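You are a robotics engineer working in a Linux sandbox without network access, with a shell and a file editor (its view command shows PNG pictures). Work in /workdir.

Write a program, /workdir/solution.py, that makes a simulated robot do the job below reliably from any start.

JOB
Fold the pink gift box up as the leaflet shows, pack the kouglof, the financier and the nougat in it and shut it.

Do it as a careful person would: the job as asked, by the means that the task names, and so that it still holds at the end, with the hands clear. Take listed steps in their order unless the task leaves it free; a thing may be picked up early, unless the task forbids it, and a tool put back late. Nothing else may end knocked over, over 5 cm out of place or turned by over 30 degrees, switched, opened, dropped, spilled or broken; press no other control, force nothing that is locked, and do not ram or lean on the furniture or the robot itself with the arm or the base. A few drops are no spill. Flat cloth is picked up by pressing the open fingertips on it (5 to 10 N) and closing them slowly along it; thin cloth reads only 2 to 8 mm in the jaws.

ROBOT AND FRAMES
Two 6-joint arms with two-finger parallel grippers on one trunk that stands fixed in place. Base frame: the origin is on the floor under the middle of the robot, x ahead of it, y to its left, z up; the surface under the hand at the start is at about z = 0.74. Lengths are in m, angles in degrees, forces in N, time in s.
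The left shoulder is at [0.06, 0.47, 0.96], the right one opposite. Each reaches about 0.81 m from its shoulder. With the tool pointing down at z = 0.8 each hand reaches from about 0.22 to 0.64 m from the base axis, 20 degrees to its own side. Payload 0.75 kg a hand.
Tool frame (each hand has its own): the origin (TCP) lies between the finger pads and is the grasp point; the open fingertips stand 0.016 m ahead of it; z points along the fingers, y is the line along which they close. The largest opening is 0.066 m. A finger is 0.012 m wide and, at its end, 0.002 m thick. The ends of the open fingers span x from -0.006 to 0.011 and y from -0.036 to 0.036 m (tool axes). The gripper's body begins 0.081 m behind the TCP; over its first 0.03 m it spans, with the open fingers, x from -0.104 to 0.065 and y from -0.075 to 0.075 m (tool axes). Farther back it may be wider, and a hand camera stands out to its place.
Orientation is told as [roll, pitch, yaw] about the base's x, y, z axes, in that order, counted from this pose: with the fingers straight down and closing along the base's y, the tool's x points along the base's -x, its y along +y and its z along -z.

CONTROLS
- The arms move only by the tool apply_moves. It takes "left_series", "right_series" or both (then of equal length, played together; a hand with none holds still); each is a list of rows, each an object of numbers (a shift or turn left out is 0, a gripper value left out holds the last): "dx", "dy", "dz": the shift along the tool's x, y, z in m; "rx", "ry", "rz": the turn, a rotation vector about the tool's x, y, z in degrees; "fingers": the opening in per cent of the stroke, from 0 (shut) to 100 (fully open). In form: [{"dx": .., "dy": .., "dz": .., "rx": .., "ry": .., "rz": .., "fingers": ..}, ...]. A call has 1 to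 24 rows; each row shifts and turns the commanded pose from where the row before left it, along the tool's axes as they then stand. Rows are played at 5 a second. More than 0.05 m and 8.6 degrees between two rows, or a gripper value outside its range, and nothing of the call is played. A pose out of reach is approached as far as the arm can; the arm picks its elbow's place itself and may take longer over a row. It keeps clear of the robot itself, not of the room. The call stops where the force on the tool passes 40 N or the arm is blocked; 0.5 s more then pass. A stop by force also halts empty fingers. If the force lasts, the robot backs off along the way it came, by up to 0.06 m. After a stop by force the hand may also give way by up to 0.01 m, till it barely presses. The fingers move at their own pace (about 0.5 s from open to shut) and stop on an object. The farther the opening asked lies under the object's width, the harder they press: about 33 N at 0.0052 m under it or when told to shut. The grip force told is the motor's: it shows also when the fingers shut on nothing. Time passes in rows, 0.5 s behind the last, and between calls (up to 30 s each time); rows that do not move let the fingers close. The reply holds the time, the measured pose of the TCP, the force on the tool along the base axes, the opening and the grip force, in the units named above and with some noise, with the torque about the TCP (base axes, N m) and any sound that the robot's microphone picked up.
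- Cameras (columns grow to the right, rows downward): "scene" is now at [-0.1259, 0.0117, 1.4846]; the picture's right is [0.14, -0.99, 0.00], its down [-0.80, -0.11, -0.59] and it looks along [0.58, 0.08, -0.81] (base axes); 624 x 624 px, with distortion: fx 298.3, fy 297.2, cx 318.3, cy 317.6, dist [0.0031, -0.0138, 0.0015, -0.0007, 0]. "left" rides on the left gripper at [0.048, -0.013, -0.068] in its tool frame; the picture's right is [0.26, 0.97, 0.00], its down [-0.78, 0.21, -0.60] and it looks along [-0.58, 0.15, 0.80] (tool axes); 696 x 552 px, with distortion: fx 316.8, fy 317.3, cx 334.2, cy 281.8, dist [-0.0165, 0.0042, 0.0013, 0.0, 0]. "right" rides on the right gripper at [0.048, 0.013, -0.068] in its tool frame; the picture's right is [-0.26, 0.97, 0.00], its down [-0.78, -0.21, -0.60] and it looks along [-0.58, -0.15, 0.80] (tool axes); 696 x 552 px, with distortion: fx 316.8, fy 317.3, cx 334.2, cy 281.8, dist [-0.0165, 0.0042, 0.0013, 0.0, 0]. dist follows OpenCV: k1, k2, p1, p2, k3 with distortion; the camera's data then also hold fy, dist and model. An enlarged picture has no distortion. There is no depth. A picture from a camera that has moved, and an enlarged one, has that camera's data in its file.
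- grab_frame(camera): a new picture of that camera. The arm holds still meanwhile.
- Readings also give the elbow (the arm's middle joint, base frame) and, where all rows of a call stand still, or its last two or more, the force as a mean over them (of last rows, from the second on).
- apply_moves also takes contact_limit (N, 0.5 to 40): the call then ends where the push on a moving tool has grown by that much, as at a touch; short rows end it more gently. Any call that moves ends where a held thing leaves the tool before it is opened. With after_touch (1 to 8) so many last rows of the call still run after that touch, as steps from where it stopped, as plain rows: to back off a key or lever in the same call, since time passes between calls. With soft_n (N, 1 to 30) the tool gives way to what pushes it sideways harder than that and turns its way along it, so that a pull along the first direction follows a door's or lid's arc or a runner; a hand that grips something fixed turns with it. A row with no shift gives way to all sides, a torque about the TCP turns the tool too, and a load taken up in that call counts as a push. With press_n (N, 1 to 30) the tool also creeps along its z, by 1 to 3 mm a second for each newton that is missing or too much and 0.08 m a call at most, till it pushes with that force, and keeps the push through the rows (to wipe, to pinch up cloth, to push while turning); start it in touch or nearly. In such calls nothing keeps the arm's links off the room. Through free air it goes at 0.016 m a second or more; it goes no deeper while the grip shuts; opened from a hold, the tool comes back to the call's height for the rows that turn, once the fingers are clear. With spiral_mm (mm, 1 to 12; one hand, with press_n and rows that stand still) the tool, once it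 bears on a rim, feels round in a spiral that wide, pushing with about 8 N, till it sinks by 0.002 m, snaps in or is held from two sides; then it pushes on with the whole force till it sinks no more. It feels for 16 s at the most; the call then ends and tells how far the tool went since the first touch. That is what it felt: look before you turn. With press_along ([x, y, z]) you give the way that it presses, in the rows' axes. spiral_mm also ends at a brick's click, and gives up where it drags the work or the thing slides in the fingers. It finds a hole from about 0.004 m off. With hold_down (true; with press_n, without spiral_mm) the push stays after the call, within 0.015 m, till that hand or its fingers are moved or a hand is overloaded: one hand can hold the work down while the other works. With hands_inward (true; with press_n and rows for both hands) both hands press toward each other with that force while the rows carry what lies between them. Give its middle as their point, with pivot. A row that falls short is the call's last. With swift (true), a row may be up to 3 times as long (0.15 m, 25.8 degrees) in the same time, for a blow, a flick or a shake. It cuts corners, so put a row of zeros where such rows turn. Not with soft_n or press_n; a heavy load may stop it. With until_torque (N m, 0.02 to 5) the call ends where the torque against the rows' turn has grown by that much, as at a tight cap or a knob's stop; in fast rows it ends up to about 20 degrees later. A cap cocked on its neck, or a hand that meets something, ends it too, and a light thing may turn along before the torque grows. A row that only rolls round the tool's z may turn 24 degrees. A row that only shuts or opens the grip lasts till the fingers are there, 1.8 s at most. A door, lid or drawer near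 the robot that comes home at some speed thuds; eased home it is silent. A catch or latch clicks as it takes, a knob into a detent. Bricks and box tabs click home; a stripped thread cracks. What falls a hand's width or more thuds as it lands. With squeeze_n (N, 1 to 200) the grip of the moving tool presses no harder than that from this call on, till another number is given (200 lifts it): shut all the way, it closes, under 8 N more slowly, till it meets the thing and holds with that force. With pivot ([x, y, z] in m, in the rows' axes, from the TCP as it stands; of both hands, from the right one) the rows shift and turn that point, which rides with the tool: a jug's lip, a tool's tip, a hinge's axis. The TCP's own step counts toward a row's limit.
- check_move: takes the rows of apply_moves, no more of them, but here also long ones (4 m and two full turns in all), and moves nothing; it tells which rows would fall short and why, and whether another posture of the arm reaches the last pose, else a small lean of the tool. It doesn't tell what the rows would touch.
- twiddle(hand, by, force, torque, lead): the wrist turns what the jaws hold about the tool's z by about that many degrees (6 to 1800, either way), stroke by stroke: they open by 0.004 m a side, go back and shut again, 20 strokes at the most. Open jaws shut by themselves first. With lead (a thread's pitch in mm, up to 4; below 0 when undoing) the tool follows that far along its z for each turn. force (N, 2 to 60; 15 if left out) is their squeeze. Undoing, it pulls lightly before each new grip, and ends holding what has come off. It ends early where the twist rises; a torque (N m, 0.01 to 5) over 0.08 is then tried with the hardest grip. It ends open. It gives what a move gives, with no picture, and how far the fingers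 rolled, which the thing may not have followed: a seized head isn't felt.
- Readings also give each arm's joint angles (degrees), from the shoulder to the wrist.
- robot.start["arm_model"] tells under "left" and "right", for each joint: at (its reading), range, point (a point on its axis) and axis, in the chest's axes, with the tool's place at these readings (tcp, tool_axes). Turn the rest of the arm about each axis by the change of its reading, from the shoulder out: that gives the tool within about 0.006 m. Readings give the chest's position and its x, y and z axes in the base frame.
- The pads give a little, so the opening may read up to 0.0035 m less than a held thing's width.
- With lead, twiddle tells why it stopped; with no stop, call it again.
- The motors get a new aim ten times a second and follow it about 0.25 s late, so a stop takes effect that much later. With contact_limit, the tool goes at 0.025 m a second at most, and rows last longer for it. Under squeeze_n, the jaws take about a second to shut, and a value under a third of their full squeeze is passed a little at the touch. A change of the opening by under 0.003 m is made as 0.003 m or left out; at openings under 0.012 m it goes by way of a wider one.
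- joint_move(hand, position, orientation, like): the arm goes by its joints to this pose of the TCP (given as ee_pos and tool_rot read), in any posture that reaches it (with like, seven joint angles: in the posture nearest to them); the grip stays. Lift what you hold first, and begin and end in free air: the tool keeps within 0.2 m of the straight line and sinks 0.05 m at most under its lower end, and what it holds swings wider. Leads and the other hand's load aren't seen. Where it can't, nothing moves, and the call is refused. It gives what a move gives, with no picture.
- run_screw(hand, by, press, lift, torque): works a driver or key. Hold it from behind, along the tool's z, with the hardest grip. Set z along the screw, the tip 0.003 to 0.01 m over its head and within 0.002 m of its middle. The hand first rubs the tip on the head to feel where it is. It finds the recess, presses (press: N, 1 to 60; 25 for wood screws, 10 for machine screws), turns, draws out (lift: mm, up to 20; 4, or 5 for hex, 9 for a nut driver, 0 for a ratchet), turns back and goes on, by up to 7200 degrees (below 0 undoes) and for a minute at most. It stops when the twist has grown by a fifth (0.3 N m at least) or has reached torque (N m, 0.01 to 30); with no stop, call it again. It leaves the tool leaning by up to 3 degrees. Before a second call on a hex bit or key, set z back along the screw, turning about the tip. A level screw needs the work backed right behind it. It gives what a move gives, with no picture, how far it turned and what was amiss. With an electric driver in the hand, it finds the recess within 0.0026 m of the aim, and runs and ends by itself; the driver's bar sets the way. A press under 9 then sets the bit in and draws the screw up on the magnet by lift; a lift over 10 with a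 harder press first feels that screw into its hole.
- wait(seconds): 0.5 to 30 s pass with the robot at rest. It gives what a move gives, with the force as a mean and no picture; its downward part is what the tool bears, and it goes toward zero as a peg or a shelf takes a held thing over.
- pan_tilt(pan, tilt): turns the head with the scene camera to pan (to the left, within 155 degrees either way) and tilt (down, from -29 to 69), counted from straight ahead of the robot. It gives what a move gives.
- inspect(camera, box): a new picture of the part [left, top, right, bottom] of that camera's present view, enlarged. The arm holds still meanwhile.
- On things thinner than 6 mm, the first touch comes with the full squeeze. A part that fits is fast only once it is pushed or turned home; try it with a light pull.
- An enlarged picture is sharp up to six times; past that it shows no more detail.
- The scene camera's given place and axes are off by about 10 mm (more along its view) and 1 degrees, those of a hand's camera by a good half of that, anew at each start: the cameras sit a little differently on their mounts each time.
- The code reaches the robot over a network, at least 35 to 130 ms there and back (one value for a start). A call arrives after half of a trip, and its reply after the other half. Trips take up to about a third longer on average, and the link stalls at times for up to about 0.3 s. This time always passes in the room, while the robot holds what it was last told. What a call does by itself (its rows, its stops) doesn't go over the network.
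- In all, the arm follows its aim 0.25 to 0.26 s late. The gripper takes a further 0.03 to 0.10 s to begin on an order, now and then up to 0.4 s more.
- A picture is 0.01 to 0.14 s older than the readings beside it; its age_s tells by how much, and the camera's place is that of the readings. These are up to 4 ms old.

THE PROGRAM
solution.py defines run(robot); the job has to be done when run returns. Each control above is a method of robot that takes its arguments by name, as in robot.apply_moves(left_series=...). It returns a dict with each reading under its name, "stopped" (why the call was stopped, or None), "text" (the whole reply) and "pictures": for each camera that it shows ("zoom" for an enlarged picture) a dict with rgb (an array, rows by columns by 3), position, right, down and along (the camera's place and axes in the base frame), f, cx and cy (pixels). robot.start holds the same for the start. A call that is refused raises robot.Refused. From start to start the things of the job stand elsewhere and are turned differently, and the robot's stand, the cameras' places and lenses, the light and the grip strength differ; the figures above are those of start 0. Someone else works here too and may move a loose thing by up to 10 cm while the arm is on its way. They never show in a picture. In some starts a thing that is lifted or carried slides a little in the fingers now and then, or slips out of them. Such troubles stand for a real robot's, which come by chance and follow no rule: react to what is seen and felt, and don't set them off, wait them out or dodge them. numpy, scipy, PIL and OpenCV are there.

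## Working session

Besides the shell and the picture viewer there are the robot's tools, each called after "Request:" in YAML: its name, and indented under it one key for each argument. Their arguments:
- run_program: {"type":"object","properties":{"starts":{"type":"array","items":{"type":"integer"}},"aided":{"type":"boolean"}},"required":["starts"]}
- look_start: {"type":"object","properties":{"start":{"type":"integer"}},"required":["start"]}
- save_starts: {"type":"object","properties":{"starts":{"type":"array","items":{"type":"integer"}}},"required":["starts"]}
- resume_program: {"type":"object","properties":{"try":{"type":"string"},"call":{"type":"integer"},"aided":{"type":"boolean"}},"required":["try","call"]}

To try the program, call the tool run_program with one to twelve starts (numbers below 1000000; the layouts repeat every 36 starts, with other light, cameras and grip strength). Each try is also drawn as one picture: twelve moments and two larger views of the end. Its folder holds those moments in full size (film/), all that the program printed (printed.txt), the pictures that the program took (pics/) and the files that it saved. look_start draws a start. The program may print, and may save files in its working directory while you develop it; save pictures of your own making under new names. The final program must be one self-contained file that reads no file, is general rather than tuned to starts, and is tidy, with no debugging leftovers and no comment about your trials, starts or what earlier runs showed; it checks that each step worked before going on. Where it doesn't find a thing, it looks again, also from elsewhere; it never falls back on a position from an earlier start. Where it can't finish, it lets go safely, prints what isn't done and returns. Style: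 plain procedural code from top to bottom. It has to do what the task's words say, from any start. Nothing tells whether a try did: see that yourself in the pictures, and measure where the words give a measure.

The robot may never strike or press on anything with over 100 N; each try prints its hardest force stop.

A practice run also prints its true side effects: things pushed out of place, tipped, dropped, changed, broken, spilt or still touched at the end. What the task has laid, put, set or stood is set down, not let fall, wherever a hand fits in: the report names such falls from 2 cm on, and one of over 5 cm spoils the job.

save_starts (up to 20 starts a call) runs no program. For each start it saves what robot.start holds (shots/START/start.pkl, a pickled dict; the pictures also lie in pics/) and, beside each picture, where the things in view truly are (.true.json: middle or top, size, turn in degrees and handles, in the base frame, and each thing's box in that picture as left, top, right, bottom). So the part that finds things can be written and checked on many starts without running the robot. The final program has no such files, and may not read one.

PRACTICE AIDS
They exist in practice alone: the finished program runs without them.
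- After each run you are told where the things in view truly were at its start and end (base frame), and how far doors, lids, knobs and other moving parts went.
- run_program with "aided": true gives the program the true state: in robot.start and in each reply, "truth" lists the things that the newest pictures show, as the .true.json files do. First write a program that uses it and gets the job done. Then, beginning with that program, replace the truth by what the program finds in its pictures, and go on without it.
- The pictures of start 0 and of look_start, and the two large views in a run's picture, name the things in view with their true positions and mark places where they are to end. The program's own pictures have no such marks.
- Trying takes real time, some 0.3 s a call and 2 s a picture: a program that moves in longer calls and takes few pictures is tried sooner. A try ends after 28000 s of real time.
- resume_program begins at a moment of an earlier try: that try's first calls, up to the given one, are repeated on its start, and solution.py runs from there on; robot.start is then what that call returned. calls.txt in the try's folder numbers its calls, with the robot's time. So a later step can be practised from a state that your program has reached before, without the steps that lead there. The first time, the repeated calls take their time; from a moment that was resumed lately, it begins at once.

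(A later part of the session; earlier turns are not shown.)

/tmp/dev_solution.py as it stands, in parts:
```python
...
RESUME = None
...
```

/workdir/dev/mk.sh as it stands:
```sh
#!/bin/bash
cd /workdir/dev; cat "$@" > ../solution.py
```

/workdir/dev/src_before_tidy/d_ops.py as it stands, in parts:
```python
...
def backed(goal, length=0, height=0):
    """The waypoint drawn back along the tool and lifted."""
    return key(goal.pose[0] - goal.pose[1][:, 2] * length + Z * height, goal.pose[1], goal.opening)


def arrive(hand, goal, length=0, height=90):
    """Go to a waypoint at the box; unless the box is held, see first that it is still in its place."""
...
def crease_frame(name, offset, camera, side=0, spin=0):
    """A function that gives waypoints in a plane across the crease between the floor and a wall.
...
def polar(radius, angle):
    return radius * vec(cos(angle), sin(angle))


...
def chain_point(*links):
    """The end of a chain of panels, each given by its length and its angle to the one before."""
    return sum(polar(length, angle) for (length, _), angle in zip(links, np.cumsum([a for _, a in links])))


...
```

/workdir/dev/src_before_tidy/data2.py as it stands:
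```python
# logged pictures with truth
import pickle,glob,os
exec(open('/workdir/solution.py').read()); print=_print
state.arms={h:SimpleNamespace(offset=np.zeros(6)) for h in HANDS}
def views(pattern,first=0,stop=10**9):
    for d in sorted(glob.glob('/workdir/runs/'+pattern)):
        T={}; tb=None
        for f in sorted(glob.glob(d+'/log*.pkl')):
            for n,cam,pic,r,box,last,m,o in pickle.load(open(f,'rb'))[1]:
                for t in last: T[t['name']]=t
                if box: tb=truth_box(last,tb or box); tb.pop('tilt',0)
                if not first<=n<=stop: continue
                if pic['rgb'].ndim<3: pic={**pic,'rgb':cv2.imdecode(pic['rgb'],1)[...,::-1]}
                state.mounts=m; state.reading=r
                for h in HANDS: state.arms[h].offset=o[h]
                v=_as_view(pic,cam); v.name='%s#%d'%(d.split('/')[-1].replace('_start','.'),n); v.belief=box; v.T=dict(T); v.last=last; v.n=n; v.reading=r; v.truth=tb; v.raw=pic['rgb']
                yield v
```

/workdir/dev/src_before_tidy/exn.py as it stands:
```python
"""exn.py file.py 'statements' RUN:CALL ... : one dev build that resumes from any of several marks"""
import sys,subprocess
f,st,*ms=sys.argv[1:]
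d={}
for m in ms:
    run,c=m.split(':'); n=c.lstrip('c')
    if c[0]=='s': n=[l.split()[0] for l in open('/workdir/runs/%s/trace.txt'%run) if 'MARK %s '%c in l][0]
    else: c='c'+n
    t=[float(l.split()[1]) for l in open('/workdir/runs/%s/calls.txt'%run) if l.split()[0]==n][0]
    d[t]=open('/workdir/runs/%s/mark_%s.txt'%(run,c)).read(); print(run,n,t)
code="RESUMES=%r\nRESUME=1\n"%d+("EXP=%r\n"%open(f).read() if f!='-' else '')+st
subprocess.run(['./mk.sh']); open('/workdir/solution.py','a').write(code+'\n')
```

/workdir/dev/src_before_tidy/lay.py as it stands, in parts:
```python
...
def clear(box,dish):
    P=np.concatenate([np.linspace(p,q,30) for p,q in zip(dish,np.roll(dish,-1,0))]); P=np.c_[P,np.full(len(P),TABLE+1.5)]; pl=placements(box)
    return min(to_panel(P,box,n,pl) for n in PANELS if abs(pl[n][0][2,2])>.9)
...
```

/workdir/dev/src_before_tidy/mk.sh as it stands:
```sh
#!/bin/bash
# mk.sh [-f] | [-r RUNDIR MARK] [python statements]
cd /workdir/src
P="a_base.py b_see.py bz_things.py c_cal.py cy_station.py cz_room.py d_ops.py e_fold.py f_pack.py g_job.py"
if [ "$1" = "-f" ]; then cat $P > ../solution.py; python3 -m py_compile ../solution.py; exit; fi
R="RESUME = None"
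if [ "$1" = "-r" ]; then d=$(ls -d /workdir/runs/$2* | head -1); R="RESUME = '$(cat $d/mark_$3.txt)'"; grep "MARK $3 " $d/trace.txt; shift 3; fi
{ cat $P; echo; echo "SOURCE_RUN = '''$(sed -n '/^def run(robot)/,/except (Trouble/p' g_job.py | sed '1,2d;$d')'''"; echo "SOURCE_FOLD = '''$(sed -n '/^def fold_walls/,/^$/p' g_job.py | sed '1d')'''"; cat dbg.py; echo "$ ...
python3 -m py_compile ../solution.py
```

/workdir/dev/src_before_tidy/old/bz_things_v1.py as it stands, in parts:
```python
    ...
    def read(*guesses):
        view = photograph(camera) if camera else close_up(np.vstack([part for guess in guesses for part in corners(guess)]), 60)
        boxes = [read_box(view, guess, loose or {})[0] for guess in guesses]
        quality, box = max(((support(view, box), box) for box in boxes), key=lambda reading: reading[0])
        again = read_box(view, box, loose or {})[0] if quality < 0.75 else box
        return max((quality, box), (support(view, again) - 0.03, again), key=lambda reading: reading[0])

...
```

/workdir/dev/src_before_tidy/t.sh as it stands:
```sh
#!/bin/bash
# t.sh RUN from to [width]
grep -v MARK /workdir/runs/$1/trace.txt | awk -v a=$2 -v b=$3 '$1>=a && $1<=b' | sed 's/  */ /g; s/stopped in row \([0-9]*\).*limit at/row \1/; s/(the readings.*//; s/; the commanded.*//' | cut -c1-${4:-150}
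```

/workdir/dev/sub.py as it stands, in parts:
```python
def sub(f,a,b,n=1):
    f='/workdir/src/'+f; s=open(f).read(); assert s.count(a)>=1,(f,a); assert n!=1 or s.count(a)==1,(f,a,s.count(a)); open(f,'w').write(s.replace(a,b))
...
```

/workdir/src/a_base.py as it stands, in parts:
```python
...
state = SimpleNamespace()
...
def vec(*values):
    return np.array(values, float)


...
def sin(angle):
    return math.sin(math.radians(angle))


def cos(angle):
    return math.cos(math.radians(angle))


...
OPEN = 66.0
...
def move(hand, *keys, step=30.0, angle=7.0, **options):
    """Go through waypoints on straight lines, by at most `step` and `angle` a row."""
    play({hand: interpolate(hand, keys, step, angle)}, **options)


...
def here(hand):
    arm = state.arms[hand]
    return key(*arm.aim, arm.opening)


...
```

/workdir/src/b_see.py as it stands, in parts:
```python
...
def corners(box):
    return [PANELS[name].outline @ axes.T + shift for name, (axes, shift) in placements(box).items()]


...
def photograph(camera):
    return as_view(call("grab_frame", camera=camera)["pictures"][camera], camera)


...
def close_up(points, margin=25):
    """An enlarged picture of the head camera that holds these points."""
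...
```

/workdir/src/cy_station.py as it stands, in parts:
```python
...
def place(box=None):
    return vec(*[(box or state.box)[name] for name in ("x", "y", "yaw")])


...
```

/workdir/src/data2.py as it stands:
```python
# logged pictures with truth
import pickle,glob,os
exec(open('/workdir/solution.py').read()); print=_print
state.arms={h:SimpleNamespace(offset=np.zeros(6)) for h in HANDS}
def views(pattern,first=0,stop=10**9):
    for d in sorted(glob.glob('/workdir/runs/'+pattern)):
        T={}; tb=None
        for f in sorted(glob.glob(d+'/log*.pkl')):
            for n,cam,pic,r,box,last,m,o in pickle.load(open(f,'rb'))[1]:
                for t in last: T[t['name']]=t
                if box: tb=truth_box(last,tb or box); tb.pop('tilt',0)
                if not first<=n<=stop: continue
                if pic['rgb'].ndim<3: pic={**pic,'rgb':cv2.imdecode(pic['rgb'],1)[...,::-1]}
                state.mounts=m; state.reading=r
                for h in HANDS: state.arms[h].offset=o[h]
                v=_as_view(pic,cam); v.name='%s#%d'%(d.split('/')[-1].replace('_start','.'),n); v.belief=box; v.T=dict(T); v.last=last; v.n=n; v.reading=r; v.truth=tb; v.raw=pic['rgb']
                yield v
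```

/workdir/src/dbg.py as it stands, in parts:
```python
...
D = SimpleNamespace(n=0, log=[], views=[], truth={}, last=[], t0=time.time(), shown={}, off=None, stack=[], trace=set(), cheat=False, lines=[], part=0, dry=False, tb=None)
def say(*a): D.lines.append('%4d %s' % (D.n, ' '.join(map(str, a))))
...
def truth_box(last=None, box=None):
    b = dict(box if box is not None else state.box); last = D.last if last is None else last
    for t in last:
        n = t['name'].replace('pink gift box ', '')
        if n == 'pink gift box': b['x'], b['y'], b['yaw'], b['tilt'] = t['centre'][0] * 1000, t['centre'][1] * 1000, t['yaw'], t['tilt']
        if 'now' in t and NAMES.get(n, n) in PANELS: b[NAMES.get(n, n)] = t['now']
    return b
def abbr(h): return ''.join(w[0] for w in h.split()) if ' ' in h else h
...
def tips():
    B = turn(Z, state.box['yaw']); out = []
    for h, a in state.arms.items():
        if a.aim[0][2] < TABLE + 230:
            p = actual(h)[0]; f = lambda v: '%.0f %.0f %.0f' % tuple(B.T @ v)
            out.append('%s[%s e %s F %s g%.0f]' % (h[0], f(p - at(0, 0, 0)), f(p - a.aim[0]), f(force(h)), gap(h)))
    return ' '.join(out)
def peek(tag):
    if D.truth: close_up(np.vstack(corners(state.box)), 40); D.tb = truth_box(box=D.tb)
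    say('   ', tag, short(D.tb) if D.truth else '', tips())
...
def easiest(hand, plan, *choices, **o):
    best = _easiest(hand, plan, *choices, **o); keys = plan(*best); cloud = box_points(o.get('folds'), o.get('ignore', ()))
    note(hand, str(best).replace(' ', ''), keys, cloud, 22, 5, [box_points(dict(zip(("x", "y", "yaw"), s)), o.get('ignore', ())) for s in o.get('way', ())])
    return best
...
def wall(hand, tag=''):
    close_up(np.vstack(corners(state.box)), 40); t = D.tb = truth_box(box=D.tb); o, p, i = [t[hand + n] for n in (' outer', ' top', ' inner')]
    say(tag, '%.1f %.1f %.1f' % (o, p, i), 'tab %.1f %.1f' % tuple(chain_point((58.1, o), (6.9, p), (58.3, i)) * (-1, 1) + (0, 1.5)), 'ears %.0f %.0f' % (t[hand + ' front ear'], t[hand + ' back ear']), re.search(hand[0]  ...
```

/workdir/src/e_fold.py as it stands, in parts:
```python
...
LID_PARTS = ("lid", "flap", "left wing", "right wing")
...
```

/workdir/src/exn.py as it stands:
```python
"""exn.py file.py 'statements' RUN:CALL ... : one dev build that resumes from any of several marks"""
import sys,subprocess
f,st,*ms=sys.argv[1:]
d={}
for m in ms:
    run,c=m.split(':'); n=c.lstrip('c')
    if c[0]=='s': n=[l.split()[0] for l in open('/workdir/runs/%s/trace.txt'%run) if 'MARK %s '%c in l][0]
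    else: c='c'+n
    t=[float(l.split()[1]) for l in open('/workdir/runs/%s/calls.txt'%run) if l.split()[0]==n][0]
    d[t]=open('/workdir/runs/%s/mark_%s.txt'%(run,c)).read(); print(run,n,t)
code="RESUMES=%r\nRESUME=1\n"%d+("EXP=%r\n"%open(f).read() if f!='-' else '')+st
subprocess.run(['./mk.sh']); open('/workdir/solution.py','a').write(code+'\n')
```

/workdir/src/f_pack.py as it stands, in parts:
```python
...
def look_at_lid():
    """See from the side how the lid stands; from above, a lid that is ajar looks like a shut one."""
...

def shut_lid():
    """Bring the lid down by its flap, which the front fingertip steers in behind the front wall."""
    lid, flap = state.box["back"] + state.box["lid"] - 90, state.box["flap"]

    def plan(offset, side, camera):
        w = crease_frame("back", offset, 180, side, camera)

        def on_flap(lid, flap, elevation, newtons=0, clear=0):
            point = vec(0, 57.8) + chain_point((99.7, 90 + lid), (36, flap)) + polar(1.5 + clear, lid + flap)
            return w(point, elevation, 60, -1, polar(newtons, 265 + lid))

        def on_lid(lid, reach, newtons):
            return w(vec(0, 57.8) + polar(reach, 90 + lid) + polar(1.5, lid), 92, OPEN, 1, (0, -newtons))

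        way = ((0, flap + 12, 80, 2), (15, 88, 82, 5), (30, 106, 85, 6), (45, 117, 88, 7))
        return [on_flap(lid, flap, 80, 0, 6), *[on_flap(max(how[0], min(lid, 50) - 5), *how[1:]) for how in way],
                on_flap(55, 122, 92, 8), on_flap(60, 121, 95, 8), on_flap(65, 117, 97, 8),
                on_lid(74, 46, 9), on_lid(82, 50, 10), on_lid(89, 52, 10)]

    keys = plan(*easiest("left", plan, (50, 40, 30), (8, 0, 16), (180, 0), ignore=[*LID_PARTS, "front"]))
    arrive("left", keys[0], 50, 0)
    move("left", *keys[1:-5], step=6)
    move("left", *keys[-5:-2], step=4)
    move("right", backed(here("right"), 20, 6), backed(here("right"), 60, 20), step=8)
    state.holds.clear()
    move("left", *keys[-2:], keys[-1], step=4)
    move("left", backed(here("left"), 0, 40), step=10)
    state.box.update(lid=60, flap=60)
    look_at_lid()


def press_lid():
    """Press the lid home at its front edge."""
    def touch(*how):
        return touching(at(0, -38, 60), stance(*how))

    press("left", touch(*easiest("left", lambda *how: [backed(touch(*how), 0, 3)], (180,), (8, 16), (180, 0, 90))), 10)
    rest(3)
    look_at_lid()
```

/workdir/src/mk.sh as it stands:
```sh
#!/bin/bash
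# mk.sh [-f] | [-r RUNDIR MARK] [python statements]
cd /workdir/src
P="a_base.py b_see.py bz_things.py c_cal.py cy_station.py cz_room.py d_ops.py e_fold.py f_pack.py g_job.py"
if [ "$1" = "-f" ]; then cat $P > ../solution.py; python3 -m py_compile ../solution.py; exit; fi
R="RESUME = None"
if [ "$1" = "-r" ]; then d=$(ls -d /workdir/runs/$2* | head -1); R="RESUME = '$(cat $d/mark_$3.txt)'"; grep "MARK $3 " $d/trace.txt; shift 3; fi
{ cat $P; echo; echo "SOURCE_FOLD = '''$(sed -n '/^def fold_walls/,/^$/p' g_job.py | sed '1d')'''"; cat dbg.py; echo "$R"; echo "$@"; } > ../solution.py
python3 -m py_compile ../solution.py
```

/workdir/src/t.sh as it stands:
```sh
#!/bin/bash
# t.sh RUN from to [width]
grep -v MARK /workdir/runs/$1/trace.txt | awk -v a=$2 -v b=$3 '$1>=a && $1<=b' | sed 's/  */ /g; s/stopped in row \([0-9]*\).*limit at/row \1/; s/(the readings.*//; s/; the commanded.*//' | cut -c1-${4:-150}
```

```bash
cd /workdir/src; ./t.sh 115_start29 930 1020 190; cat vw.py sheet.py
```

```text
 931 peak (320 57 -52) r[326 -122 11 e 0 1 1 F -1 -3 2 g31]
 943 cake financier q 1.09 [291. 106.] 57 ([0.297, 0.106, 0.752], -122.0, 0)
 944 cake kouglof q 0.83 [323. 61.] 0 ([0.329, 0.062, 0.754], -106.0, 0)
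 945 cake nougat q 1.07 [358. 27.] 36 ([0.364, 0.027, 0.753], -52.0, 0)
 945 == 15 pass
 945 == 16 shut_box()
 945 carry [335. 110. -85.]
 946 look (320 57 -52) | q 0.96 
 954 grip l[42 -52 35 e 2 -0 3 F 1 -1 -0 g2]
 970 pressed r[101 -17 64 e 1 -2 -2 F -0 1 16 g0]
 971 bend_flap left
 976 STOP stopped in row 8 (left hand): the held thing left the tool
 979 peak (340 109 -85) lid -35 flap 89 l[11 112 142 e 1 1 7 F -0 1 6 g8] r[102 -17 64 e 1 -2 -1 F 1 -0 11 g0]
 981 look (340 109 -85) lid -18 flap 50 | q 0.95 
 981 shut_lid
 988 L21 (340 109 -85) lid 22 flap 116 l[35 12 84 e -5 15 1 F 2 1 5 g61] r[102 -17 64 e 1 -2 -1 F 1 0 10 g0]
 990 L22 (319 108 -82) lid 17 flap 96 l[31 -7 75 e -9 19 1 F -1 6 10 g66] r[103 -17 63 e 2 -2 -3 F 0 -1 7 g0]
 992 L23 (312 106 -83) l[33 -14 75 e -7 11 1 F -1 5 13 g66] r[145 -12 133 e -2 2 9 F -2 3 -1 g0]
 994 L25 (310 106 -84) l[33 -17 74 e -7 17 11 F -4 3 34 g66] r[145 -13 133 e -1 2 9 F -1 3 -1 g0]
 996 L26 (293 103 -86) lid 14 flap 62 l[40 -35 102 e 0 -1 -0 F 0 -0 -2 g65] r[145 -13 133 e -1 2 9 F -2 2 -3 g0]
1005 PRINT While tucking the flap in: the box is not in sight.
1005 withdraw
1012 look (292 104 -87) lid 12 flap 58 | q 0.51 E [51.4 2.8 -0.4] lid 56!12 flap 18!58
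1017 PRINT NOT DONE stage 16 the box is not in sight
1017 withdraw
# vw.py RUN first stop [model]: logged pictures side by side -> /tmp/o.png
import sys
exec(open('/workdir/src/data2.py').read())
out=[]
for v in views(sys.argv[1],int(sys.argv[2]),int(sys.argv[3])):
    im=np.ascontiguousarray(v.raw)
    if len(sys.argv)>4:
        for c in corners(v.belief): cv2.polylines(im,[np.round(project(v,c)).astype(np.int32)],True,(0,0,255),1)
    im=cv2.resize(im,(int(480*im.shape[1]/im.shape[0]),480),interpolation=cv2.INTER_AREA); cv2.putText(im,str(v.n),(5,20),0,0.7,(255,255,0),2); out.append(im)
out=out[:6]
if len(out)>3: out=[cv2.resize(o,(480,480)) for o in out]+[np.zeros((480,480,3),'u1')]*(6-len(out)); im=np.vstack([np.hstack(out[:3]),np.hstack(out[3:])])
else: im=np.hstack(out)
cv2.imwrite('/tmp/o.png',im[...,::-1])
# sheet.py RUN first last [cols] [size]: the program's own pictures -> /tmp/o.png
import sys,glob,cv2,numpy as np,os
run,a,b=sys.argv[1],int(sys.argv[2]),int(sys.argv[3]); cols=int(sys.argv[4]) if len(sys.argv)>4 else 4; S=int(sys.argv[5]) if len(sys.argv)>5 else 320
fs=sorted((int(os.path.basename(f).split('_')[0]),f) for f in glob.glob('/workdir/runs/%s/pics/*.png'%run))
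out=[]
for n,f in fs:
    if a<=n<=b and ('scene' not in f or os.environ.get('ALL')):
        im=cv2.imread(f); im=cv2.resize(im,(S,S),interpolation=cv2.INTER_AREA); cv2.putText(im,os.path.basename(f)[:-4],(4,16),0,0.55,(0,255,255),2); out.append(im)
out=out[:cols*4]; out+=[np.zeros((S,S,3),'u1')]*(-len(out)%cols)
cv2.imwrite('/tmp/o.png',np.vstack([np.hstack(out[i:i+cols]) for i in range(0,len(out),cols)])); print(len(out))
```

```bash
cd /workdir/src; python3 vw.py 115_start24 943 961; cp /tmp/o.png /tmp/o1.png; python3 vw.py 115_start29 981 997; ./t.sh 115_start22 735 790 190;  ./t.sh 115_start20 900 990 190
```

```text
 739 L21 (342 110 -85) lid 58 flap 116 l[38 -2 82 e -2 2 -1 F 2 -4 3 g60] r[103 -16 64 e 2 0 -1 F 1 -1 13 g0]
 741 L22 (339 111 -84) back 91 lid 77 flap 100 l[34 -17 69 e -6 8 -5 F 2 5 5 g64] r[102 -16 64 e 2 -0 -1 F -2 1 13 g0]
 743 L23 (333 110 -86) lid 81 flap 98 l[34 -24 67 e -6 1 -7 F 1 2 6 g64] r[144 -14 133 e -2 2 9 F -2 3 -2 g0]
 745 L25 (332 110 -86) lid 88 flap 92 l[35 -26 63 e -5 8 1 F -2 4 16 g64] r[144 -14 133 e -2 1 9 F -2 2 -1 g0]
 747 L26 (329 110 -86) l[39 -33 101 e -1 0 -1 F -1 -0 -2 g64] r[144 -14 133 e -2 1 9 F -2 1 -2 g0]
 754 look (329 110 -86) | q 0.79 
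 754 press_lid
 764 pressed l[-5 -39 58 e -1 -0 -1 F 1 1 11 g0]
 766 peak (329 111 -86) lid 91 flap 88 l[-5 -39 58 e -1 -0 -1 F -0 2 13 g0]
 775 look (328 111 -86) | q 0.66 
 777 PRINT END 1318.5 real 1540
 903 L21 (346 108 -86) lid 52 flap 116 l[38 0 84 e -2 4 1 F -1 -5 9 g62] r[101 -18 63 e 1 -3 -3 F -1 -1 14 g0]
 905 L22 (344 105 -82) back 91 lid 59 flap 104 rw 103 l[39 -12 80 e -1 14 6 F 1 6 13 g65] r[101 -20 60 e 0 -5 -5 F -3 0 10 g0]
 907 L23 (343 104 -82) rw 99 l[39 -13 80 e -1 13 6 F 2 6 13 g65] r[143 -12 132 e -3 2 8 F -1 3 -2 g0]
 909 L25 (343 104 -82) l[40 -13 80 e -0 21 17 F -8 2 30 g65] r[144 -13 132 e -2 2 8 F -2 3 -3 g0]
 911 L26 (328 103 -83) lid 47 flap 85 l[40 -35 103 e 0 -2 1 F 0 -0 -0 g64] r[144 -13 132 e -2 2 8 F -3 3 -2 g0]
 918 look (332 108 -84) lid 34 flap 65 | q 0.79 flap 74!65
 921 look (332 108 -84) | q 0.90 
 924 look (332 108 -84) | q 0.78 flap 70!65
 940 pressed r[99 -17 63 e -1 -2 0 F -1 0 19 g0]
 941 shut_lid
 946 L21 (338 100 -85) lid 57 flap 116 rw 108 l[39 -3 82 e -1 1 -1 F -1 -5 8 g61] r[100 -19 58 e 0 -3 -5 F -1 1 15 g0]
 948 L22 (336 100 -84) lid 66 flap 105 rw 119 l[37 -13 74 e -3 13 0 F 2 7 10 g66] r[100 -19 58 e -0 -4 -5 F -1 1 18 g0]
 950 L23 (325 95 -82) lid 71 rw 99 l[40 -24 73 e -0 2 -1 F 2 1 7 g65] r[145 -16 121 e -1 -1 -0 F -3 2 -2 g0]
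 952 L25 (322 96 -82) lid 86 flap 93 l[38 -30 63 e -2 4 1 F 0 2 16 g64] r[145 -16 121 e -1 -1 -0 F -3 3 -2 g0]
 954 L26 (320 98 -82) l[40 -32 101 e 0 1 -2 F -1 0 -3 g64] r[146 -16 121 e -1 -1 -0 F -2 3 -2 g0]
 961 look (320 98 -82) | q 0.79 
 961 press_lid
 970 pressed l[-5 -41 58 e -2 0 -1 F -1 -1 13 g0]
 972 peak (320 98 -82) lid 91 flap 88 l[-5 -41 58 e -2 0 -1 F -1 0 12 g0]
 981 look (320 98 -82) | q 0.68 E [-4.4 3.5 -0.8]
 983 PRINT END 1658.2 real 1974
```

View /tmp/o1.png

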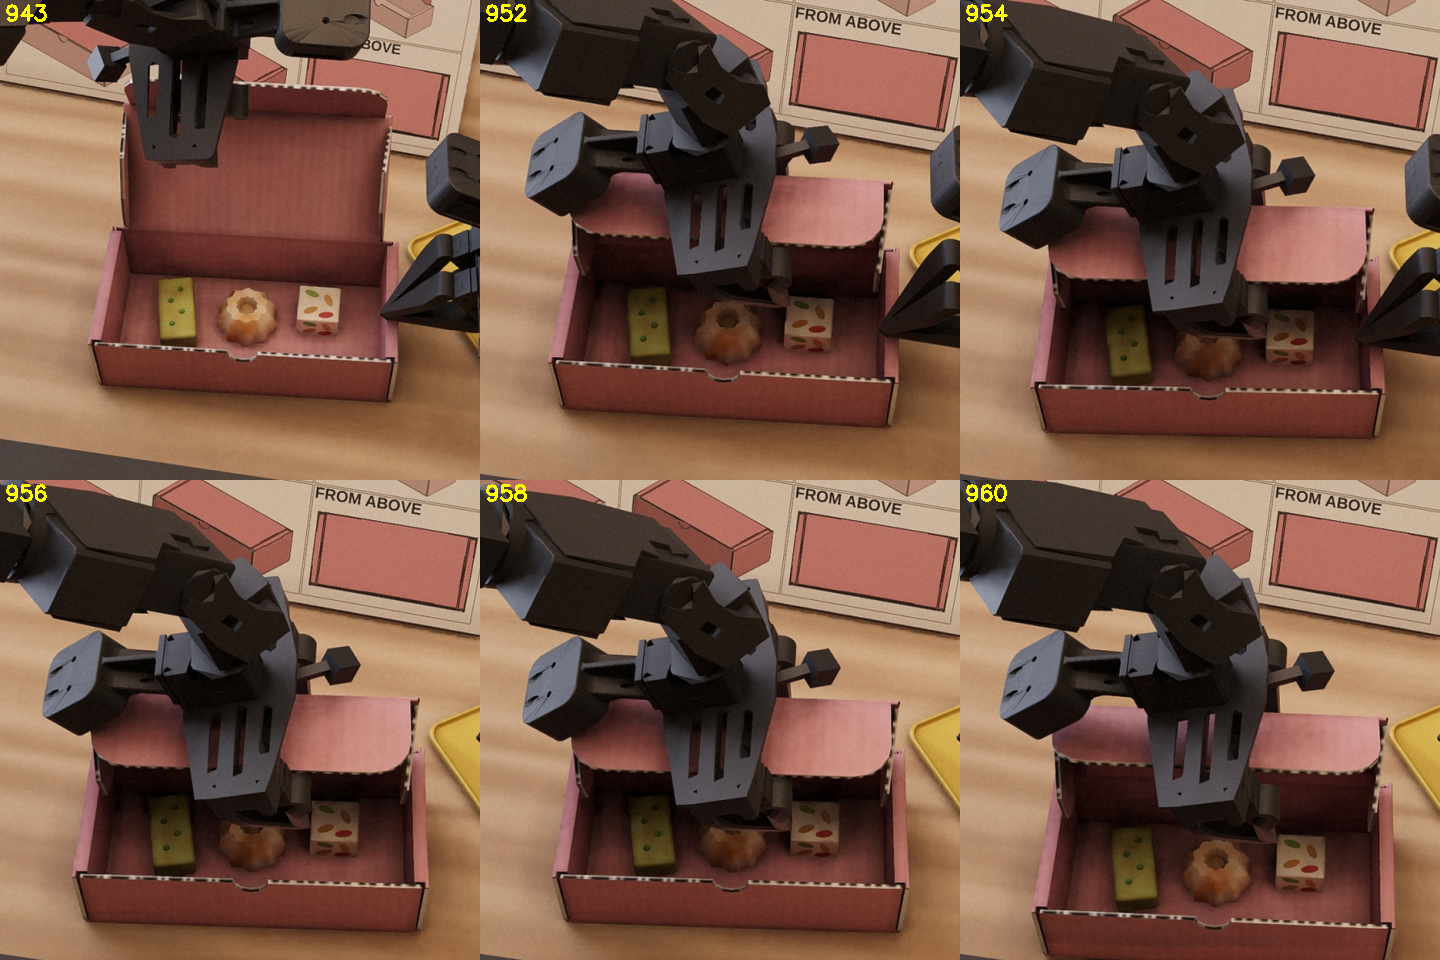

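View /tmp/o.png

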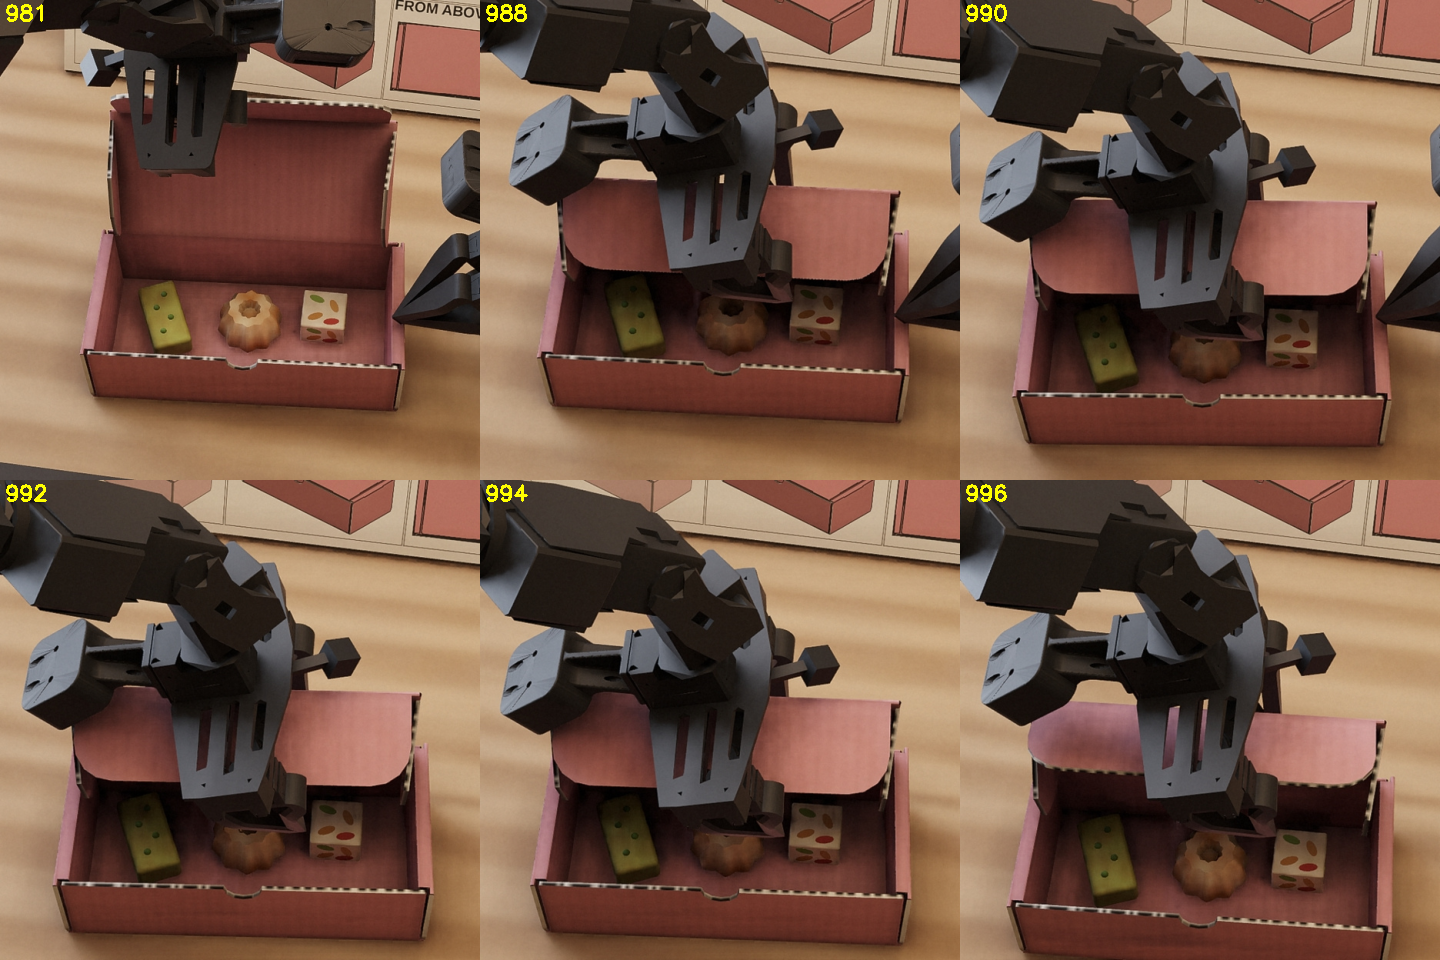

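```bash
cd /workdir/src; cat > /tmp/x1.py <<'EOF'
def pk(tag):
    close_up(np.vstack(corners(state.box)), 40); t = D.tb = truth_box(box=D.tb)
    say(tag, '(%.0f %.0f %.0f)'%tuple(place(t)), ' '.join('%s %.1f'%(abbr(h),t[h]) for h in ('back','lid','flap','left wing','right wing','left outer','right outer','right top','right inner')), tips())
lid, flap = state.box["back"] + state.box["lid"] - 90, state.box["flap"]
def plan(offset, side, camera):
    w = crease_frame("back", offset, 180, side, camera)
    def on_flap(lid, flap, elevation, newtons=0, clear=0):
        point = vec(0, 57.8) + chain_point((99.7, 90 + lid), (36, flap)) + polar(1.5 + clear, lid + flap)
        return w(point, elevation, 60, -1, polar(newtons, 265 + lid))
    way = ((0, flap + 12, 80, 2), (7, 76, 81, 3.5), (15, 88, 82, 5), (22, 97, 83, 5.5), (30, 106, 85, 6), (38, 112, 86, 6.5), (45, 117, 88, 7))
    return [on_flap(lid, flap, 80, 0, 6), *[on_flap(max(how[0], min(lid, 50) - 5), *how[1:]) for how in way]]
how=easiest("left", plan, (50, 40, 30), (8, 0, 16), (180, 0), ignore=[*LID_PARTS, "front"]); say(how)
keys = plan(*how)
arrive("left", keys[0], 50, 0); pk('0')
for i,k in enumerate(keys[1:]):
    move("left", k, step=6); pk('k%d'%i)
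    if i in (3,): photograph('right'); photograph('left')
EOF
python3 exn.py /tmp/x1.py "QUIET=3000" 115_start24:943 115_start29:981; grep -n "rw\|lw" ../runs/111_start*/trace.txt | grep -v peak | awk -F: '{print $1}' | uniq -c | head -3; for r in ../runs/111_start*; do grep -A1 "pinch_wing" $r/trace.txt >/dev/null; grep "look" $r/trace.txt | grep -o "[lr]w [0-9]*" | tail -4 | tr '\n' ' '; echo; done
```

```text
115_start24 943 1688.5
115_start29 981 1701.2
      4 ../runs/111_start36/trace.txt
      4 ../runs/111_start37/trace.txt
      6 ../runs/111_start38/trace.txt
lw 43 lw 102 rw 43 rw 102 
lw 44 lw 103 rw 44 rw 102 
lw 103 rw 35 rw 103 lw 2 
lw 43 lw 103 rw 42 rw 103 
lw 43 lw 103 rw 44 rw 102 
lw 44 lw 103 rw 43 rw 103 
lw 44 lw 103 rw 44 rw 103 
lw 44 lw 102 rw 43 rw 102 
lw 44 lw 102 rw 42 rw 102 
lw 44 lw 103 rw 36 rw 103 
```

Request:
resume_program:
  try: "115_start24"
  call: 943
  aided: true

```text
start 24: the program ran to its end; ended at 1712 s after 22 calls; force stops 0; side effects: wj parcel lid is still touched; wj parcel flap is still touched; wj parcel right roll is still touched; picture: runs/116_start24/film.png
truly, at the start (base frame, m): pink gift box middle [0.268, 0.226, 0.741], turned -104.0 degrees; kouglof middle [0.431, -0.071, 0.755], turned 126.0 degrees; pink gift box inside top [0.272, 0.225, 0.743], turned -104.0 degrees; financier middle [0.366, -0.118, 0.753], turned 126.0 degrees; nougat middle [0.301, -0.164, 0.754], turned 126.0 degrees; pink gift box back wall middle [0.346, 0.206, 0.741], turned to -0.0 degrees (shut 90.0, open 0.0); gold cake dish middle [0.366, -0.118, 0.744], turned 126.0 degrees; pink gift box lid middle [0.423, 0.186, 0.741], turned to -0.0 degrees (shut 90.0, open 0.0); pink gift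 box left back ear middle [0.376, 0.329, 0.741], turned to 0.0 degrees (shut 90.0, open 0.0); pink gift box right inner wall middle [0.218, 0.031, 0.741], turned to 0.0 degrees (shut 90.0, open 0.0); pink gift box left lid wing middle [0.452, 0.3, 0.741], turned to 0.0 degrees (shut 90.0, open 0.0); pink gift box left outer wall middle [0.302, 0.359, 0.741], turned to -0.0 degrees (shut 90.0, open 0.0); pink gift box right wall top middle [0.226, 0.061, 0.741], turned to -0.0 degrees (shut 90.0, open 0.0); pink gift box right back ear middle [0.313, 0.083, 0.741], turned to 0.0 degrees (shut 90.0, open 0.0); pink gift box front wall middle [0.19, 0.246, 0.741], turned to 0.0 degrees (shut 90.0, open 0.0); pink gift box left wall top middle [0.31, 0.39, 0.741], turned to -0.0 degrees (shut 90.0, open 0.0)
truly, at the end (base frame, m): pink gift box middle [0.337, 0.111, 0.741], turned -85.0 degrees; kouglof middle [0.347, 0.115, 0.754], turned 42.0 degrees; pink gift box inside top [0.341, 0.111, 0.743], turned -85.0 degrees; financier middle [0.341, 0.169, 0.752], turned -165.0 degrees; nougat middle [0.359, 0.061, 0.753], turned -86.0 degrees; pink gift box right wall top middle [0.346, 0.006, 0.799], turned to 95.0 degrees (shut 90.0, open 0.0); pink gift box lid middle [0.367, 0.114, 0.845], turned to 22.8 degrees (shut 90.0, open 0.0); pink gift box right lid wing middle [0.356, 0.017, 0.837], turned to 95.4 degrees (shut 90.0, open 0.0); pink gift box tuck flap middle [0.331, 0.11, 0.87], turned to 118.8 degrees (shut 90.0, open 0.0); pink gift box right front ear middle [0.317, 0.004, 0.769], turned to 89.4 degrees (shut 90.0, open 0.0); pink gift box right outer wall middle [0.347, 0.003, 0.771], turned to 89.5 degrees (shut 90.0, open 0.0); pink gift box right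 inner wall middle [0.346, 0.01, 0.771], turned to 84.3 degrees (shut 90.0, open 0.0); pink gift box back wall middle [0.387, 0.115, 0.771], turned to 91.2 degrees (shut 90.0, open 0.0); pink gift box front wall middle [0.285, 0.106, 0.77], turned to 89.9 degrees (shut 90.0, open 0.0); pink gift box left lid wing middle [0.339, 0.206, 0.837], turned to 96.8 degrees (shut 90.0, open 0.0); pink gift box left wall top middle [0.327, 0.216, 0.8], turned to 88.8 degrees (shut 90.0, open 0.0)
truly, parts that move: pink gift box back wall turns from 90 (shut) to 0 (open) degrees: -0 at the start, -0 to 154.4 on the way, 91.2 at the end; pink gift box lid turns from 90 (shut) to 0 (open) degrees: -0 at the start, -49.1 to 37.3 on the way, 22.8 at the end; pink gift box left back ear turns from 90 (shut) to 0 (open) degrees: 0 at the start, -57.2 to 138.8 on the way, 89.4 at the end; pink gift box right inner wall turns from 90 (shut) to 0 (open) degrees: 0 at the start, 0 to 108.5 on the way, 84.3 at the end; pink gift box left lid wing turns from 90 (shut) to 0 (open) degrees: 0 at the start, 0 to 164 on the way, 96.8 at the end; pink gift box left outer wall turns from 90 (shut) to 0 (open) degrees: -0 at the start, -0.1 to 90.5 on the way, 89.5 at the end; pink gift box right wall top turns from 90 (shut) to 0 (open) degrees: -0 at the start, -0.4 to 95 on the way, 95 at the end; pink gift box right back ear turns from 90 (shut) to 0 (open) degrees: 0 at the start, -57.2 to 141.2 on the way, 89.5 at the end
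(40, 16, 180)
0 (337 111 -85) back 89.2 lid -26.7 flap 51.8 lw 98.9 rw 95.4 lo 89.5 ro 89.5 rt 95.0 ri 84.3 l[40 121 179 e -0 -1 -0 F -4 -5 -1 g60] r[100 -19 61 e -0 -4 -3 F -1 0 13 g0]
k0 (337 111 -85) back 91.3 lid 1.4 flap 58.8 lw 98.9 rw 95.4 lo 89.5 ro 89.5 rt 95.0 ri 84.3 l[39 55 172 e -1 5 -1 F 3 4 0 g60] r[100 -19 61 e -0 -4 -3 F -1 1 13 g0]
k1 (337 111 -85) back 91.3 lid 9.8 flap 71.0 lw 97.2 rw 95.4 lo 89.5 ro 89.5 rt 95.0 ri 84.3 l[39 37 162 e -1 4 1 F 2 2 3 g60] r[100 -19 61 e -0 -4 -3 F -1 1 12 g0]
k2 (337 111 -85) back 91.3 lid 18.9 flap 85.7 lw 97.2 rw 95.4 lo 89.5 ro 89.5 rt 95.0 ri 84.3 l[39 23 148 e -1 2 1 F 1 1 4 g60] r[100 -19 61 e -0 -4 -3 F -2 2 13 g0]
k3 (337 111 -85) back 91.3 lid 26.6 flap 96.4 lw 97.2 rw 95.4 lo 89.5 ro 89.5 rt 95.0 ri 84.3 l[39 14 135 e -1 2 2 F -0 -2 6 g60] r[100 -19 61 e -0 -4 -3 F -1 0 12 g0]
k4 (337 111 -85) back 91.3 lid 34.1 flap 110.4 lw 97.2 rw 95.4 lo 89.5 ro 89.5 rt 95.0 ri 84.3 l[39 8 122 e -1 2 2 F -0 -1 6 g60] r[100 -19 61 e -0 -4 -3 F -1 0 12 g0]
k5 (337 111 -85) back 91.3 lid 37.0 flap 120.5 lw 96.8 rw 95.4 lo 89.5 ro 89.5 rt 95.0 ri 84.3 l[41 4 106 e 1 3 -1 F -1 -1 5 g60] r[100 -19 61 e -0 -4 -3 F -1 1 12 g0]
k6 (337 111 -85) back 91.2 lid 23.0 flap 119.1 lw 96.8 rw 95.4 lo 89.5 ro 89.5 rt 95.0 ri 84.3 l[39 8 95 e -1 9 -1 F -0 0 5 g60] r[100 -19 61 e -0 -4 -3 F -2 1 12 g0]
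```

```bash
cd /workdir/src; cat /workdir/dev/sub.py; cp /workdir/dev/sub.py /tmp/sub.py; cat > /tmp/e.py <<'EOF'
exec(open('/tmp/sub.py').read())
s=open('f_pack.py').read()
a=s.index('def shut_lid'); b=s.index('def press_lid')
new='''def shut_lid():
    """Bring the lid down with its front edge between the fingers, which steer the flap in behind the front wall."""
    lid, flap = state.box["back"] + state.box["lid"] - 90, state.box["flap"]

    def plan(offset, side, camera):
        w = crease_frame("back", offset, 180, side, camera)

        def on_flap(lid, flap, elevation, newtons=0, clear=0, opening=60):
            point = vec(0, 57.8) + chain_point((99.7, 90 + lid), (32, flap)) + polar(1.5 + clear, lid + flap)
            return w(point, elevation, opening, -1, (0, -newtons))

        def on_both(lid, flap, elevation):
            front, back = 90 + elevation - lid - flap, 90 + lid - elevation
            return on_flap(lid, flap, elevation, 6, 0, min(OPEN, 3 + 32 * sin(front + back) / cos(back)))

        def on_lid(lid, reach, newtons):
            return w(vec(0, 57.8) + polar(reach, 90 + lid) + polar(1.5, lid), 92, OPEN, 1, (0, -newtons))

        start = min(lid, 50) - 5
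        return [on_flap(lid, flap, 80, 0, 6), on_flap(max(0, start), flap + 12, 80, 2), on_flap(max(15, start), 88, 82, 4),
                on_flap(max(24, start), 98, 84, 5), on_both(max(30, start), 104, 86), on_both(45, 113, 90),
                on_both(55, 118, 94), on_both(62, 117, 97), on_both(69, 111, 99),
                on_lid(76, 46, 9), on_lid(82, 50, 10), on_lid(89, 52, 10)]

    keys = plan(*easiest("left", plan, (50, 40, 30), (8, 0, 16), (180, 0), ignore=[*LID_PARTS, "front"]))
    arrive("left", keys[0], 50, 0)
    move("left", *keys[1:5], step=6)
    move("left", *keys[5:7], step=5)
    move("left", *keys[7:-3], step=4)
    move("right", backed(here("right"), 20, 6), backed(here("right"), 60, 20), step=8)
    state.holds.clear()
    move("left", *keys[-3:], keys[-1], step=4)
    move("left", backed(here("left"), 0, 40), step=10)
    state.box.update(lid=60, flap=60)
    look_at_lid()


'''
open('f_pack.py','w').write(s[:a]+new+s[b:])
EOF
python3 /tmp/e.py; cat > /tmp/x1.py <<'EOF'
shut_lid()
EOF
for r in 36 37 38 39 40; do grep " shut_lid" ../runs/111_start$r/trace.txt; done; python3 exn.py /tmp/x1.py "QUIET=3000; D.trace={'shut_lid'}" 115_start24:943 115_start29:981 115_start20:897 2>&1 | tail -3; grep " shut_lid" ../runs/115_start2[02]/trace.txt
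```

```text
def sub(f,a,b,n=1):
    f='/workdir/src/'+f; s=open(f).read(); assert s.count(a)>=1,(f,a); assert n!=1 or s.count(a)==1,(f,a,s.count(a)); open(f,'w').write(s.replace(a,b))
def between(f,a,b,new):
    f='/workdir/src/'+f; s=open(f).read(); i=s.index(a); j=s.index(b,i+1) if b else len(s); open(f,'w').write(s[:i]+new+s[j:])
 811 shut_lid
 771 shut_lid
 965 shut_lid
 791 shut_lid
 767 shut_lid
    d[t]=open('/workdir/runs/%s/mark_%s.txt'%(run,c)).read(); print(run,n,t)
         ~~~~^^^^^^^^^^^^^^^^^^^^^^^^^^^^^^^^^^^^^^^^
FileNotFoundError: [Errno 2] No such file or directory: '/workdir/runs/115_start20/mark_c897.txt'
../runs/115_start20/trace.txt: 896 shut_lid
../runs/115_start20/trace.txt: 941 shut_lid
../runs/115_start22/trace.txt: 732 shut_lid
```

```bash
cd /workdir/src; python3 exn.py /tmp/x1.py "QUIET=1500; D.trace={'shut_lid'}" 115_start24:943 115_start29:981 115_start20:896 115_start22:732 2>&1 | tail -4
```

```text
115_start24 943 1688.5
115_start29 981 1701.2
115_start20 896 1511.2
115_start22 732 1241.5
```

Request:
resume_program:
  try: "115_start24"
  call: 943
  aided: true

```text
start 24: the program ran to its end; ended at 1735 s after 21 calls; force stops 0; side effects: none; picture: runs/117_start24/film.png
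truly, at the start (base frame, m): pink gift box middle [0.268, 0.226, 0.741], turned -104.0 degrees; kouglof middle [0.431, -0.071, 0.755], turned 126.0 degrees; pink gift box inside top [0.272, 0.225, 0.743], turned -104.0 degrees; financier middle [0.366, -0.118, 0.753], turned 126.0 degrees; nougat middle [0.301, -0.164, 0.754], turned 126.0 degrees; pink gift box back wall middle [0.346, 0.206, 0.741], turned to -0.0 degrees (shut 90.0, open 0.0); gold cake dish middle [0.366, -0.118, 0.744], turned 126.0 degrees; pink gift box lid middle [0.423, 0.186, 0.741], turned to -0.0 degrees (shut 90.0, open 0.0); pink gift box left back ear middle [0.376, 0.329, 0.741], turned to 0.0 degrees (shut 90.0, open 0.0); pink gift box right inner wall middle [0.218, 0.031, 0.741], turned to 0.0 degrees (shut 90.0, open 0.0); pink gift box left lid wing middle [0.452, 0.3, 0.741], turned to 0.0 degrees (shut 90.0, open 0.0); pink gift box left outer wall middle [0.302, 0.359, 0.741], turned to -0.0 degrees (shut 90.0, open 0.0); pink gift box right wall top middle [0.226, 0.061, 0.741], turned to -0.0 degrees (shut 90.0, open 0.0); pink gift box right back ear middle [0.313, 0.083, 0.741], turned to 0.0 degrees (shut 90.0, open 0.0); pink gift box front wall middle [0.19, 0.246, 0.741], turned to 0.0 degrees (shut 90.0, open 0.0); pink gift box left wall top middle [0.31, 0.39, 0.741], turned to -0.0 degrees (shut 90.0, open 0.0)
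truly, at the end (base frame, m): pink gift box middle [0.336, 0.111, 0.741], turned -90.0 degrees; kouglof middle [0.346, 0.114, 0.754], turned 38.0 degrees; pink gift box inside top [0.34, 0.111, 0.743], turned -90.0 degrees; financier middle [0.344, 0.169, 0.752], turned -170.0 degrees; nougat middle [0.354, 0.058, 0.753], turned -91.0 degrees; pink gift box left lid wing middle [0.333, 0.205, 0.815], turned to 97.2 degrees (shut 90.0, open 0.0); pink gift box left wall top middle [0.335, 0.216, 0.8], turned to 88.8 degrees (shut 90.0, open 0.0); pink gift box left outer wall middle [0.335, 0.219, 0.771], turned to 89.5 degrees (shut 90.0, open 0.0); pink gift box left front ear middle [0.307, 0.215, 0.769], turned to 89.4 degrees (shut 90.0, open 0.0); pink gift box left inner wall middle [0.335, 0.212, 0.771], turned to 90.5 degrees (shut 90.0, open 0.0); pink gift box tuck flap middle [0.283, 0.11, 0.859], turned to 45.5 degrees (shut 90.0, open 0.0); pink gift box lid middle [0.347, 0.111, 0.831], turned to 50.0 degrees (shut 90.0, open 0.0); pink gift box front wall middle [0.285, 0.11, 0.77], turned to 90.4 degrees (shut 90.0, open 0.0); pink gift box back wall middle [0.387, 0.111, 0.771], turned to 91.2 degrees (shut 90.0, open 0.0); twine spool middle [0.315, -0.34, 0.757], turned 180.0 degrees; twine spool middle [0.435, -0.34, 0.757], turned 180.0 degrees
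truly, parts that move: pink gift box back wall turns from 90 (shut) to 0 (open) degrees: -0 at the start, -0 to 91.3 on the way, 91.2 at the end; pink gift box lid turns from 90 (shut) to 0 (open) degrees: -0 at the start, -27.3 to 86 on the way, 50 at the end; pink gift box left back ear turns from 90 (shut) to 0 (open) degrees: 0 at the start, 0 to 89.5 on the way, 89.5 at the end; pink gift box right inner wall turns from 90 (shut) to 0 (open) degrees: 0 at the start, 0 to 84.5 on the way, 84.5 at the end; pink gift box left lid wing turns from 90 (shut) to 0 (open) degrees: 0 at the start, 0 to 97.2 on the way, 97.2 at the end; pink gift box left outer wall turns from 90 (shut) to 0 (open) degrees: -0 at the start, -0 to 89.5 on the way, 89.5 at the end; pink gift box right wall top turns from 90 (shut) to 0 (open) degrees: -0 at the start, -0 to 95.1 on the way, 94.7 at the end; pink gift box right back ear turns from 90 (shut) to 0 (open) degrees: 0 at the start, 0 to 89.5 on the way, 89.5 at the end
shut_lid
    L26  l[42 -6 126 e 2 -4 1 F 3 0 5 g40] r[100 -20 59 e 0 -5 -5 F -3 2 10 g0]
    L27  l[42 -23 85 e 2 -11 -3 F -1 -4 7 g48] r[100 -19 59 e 0 -4 -6 F -4 2 10 g0]
    L28  l[43 -19 73 e 3 -6 3 F -4 -4 17 g63] r[101 -19 59 e 0 -4 -6 F -3 2 11 g0]
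    L29  l[42 -20 65 e 2 -7 -4 F 3 -1 3 g63] r[141 -12 134 e -5 3 11 F -3 4 -1 g0]
    L31  l[38 -24 66 e -2 10 3 F -4 3 17 g66] r[142 -12 134 e -4 3 11 F -3 2 -2 g0]
    L32  l[41 -34 103 e 1 -0 1 F -1 0 -1 g66] r[142 -13 134 e -4 2 11 F -2 2 -1 g0]
    look (336 111 -90) front 90 back 91 lid 50 flap 46 lfe 89 lbe 90 lw 97 lo 90 lt 89 li 90 rfe 90 rbe 90 rw 95 ro 90 rt 87 ri 92 | q 0.67  lid 95!50 flap 74!46
```

```bash
cd /workdir/src; python3 - <<'EOF'
s=open('dbg.py').read()
s=s.replace("def peek(tag):\n    if D.truth: close_up","def peek(tag):\n    if D.truth or RESUME: close_up")
open('dbg.py','w').write(s)
EOF
sed -i 's/    move("left", \*keys\[1:5\], step=6)/    for k in keys[1:-3]: move("left", k, step=5)/; /move("left", \*keys\[5:7\], step=5)/d; /move("left", \*keys\[7:-3\], step=4)/d' f_pack.py; python3 exn.py /tmp/x1.py "QUIET=2500; D.trace={'shut_lid'}" 115_start24:943 115_start29:981 115_start20:896 115_start22:732 2>&1 | tail -1; python3 vw.py 117_start24 0 2000
```

```text
115_start22 732 1241.5
```

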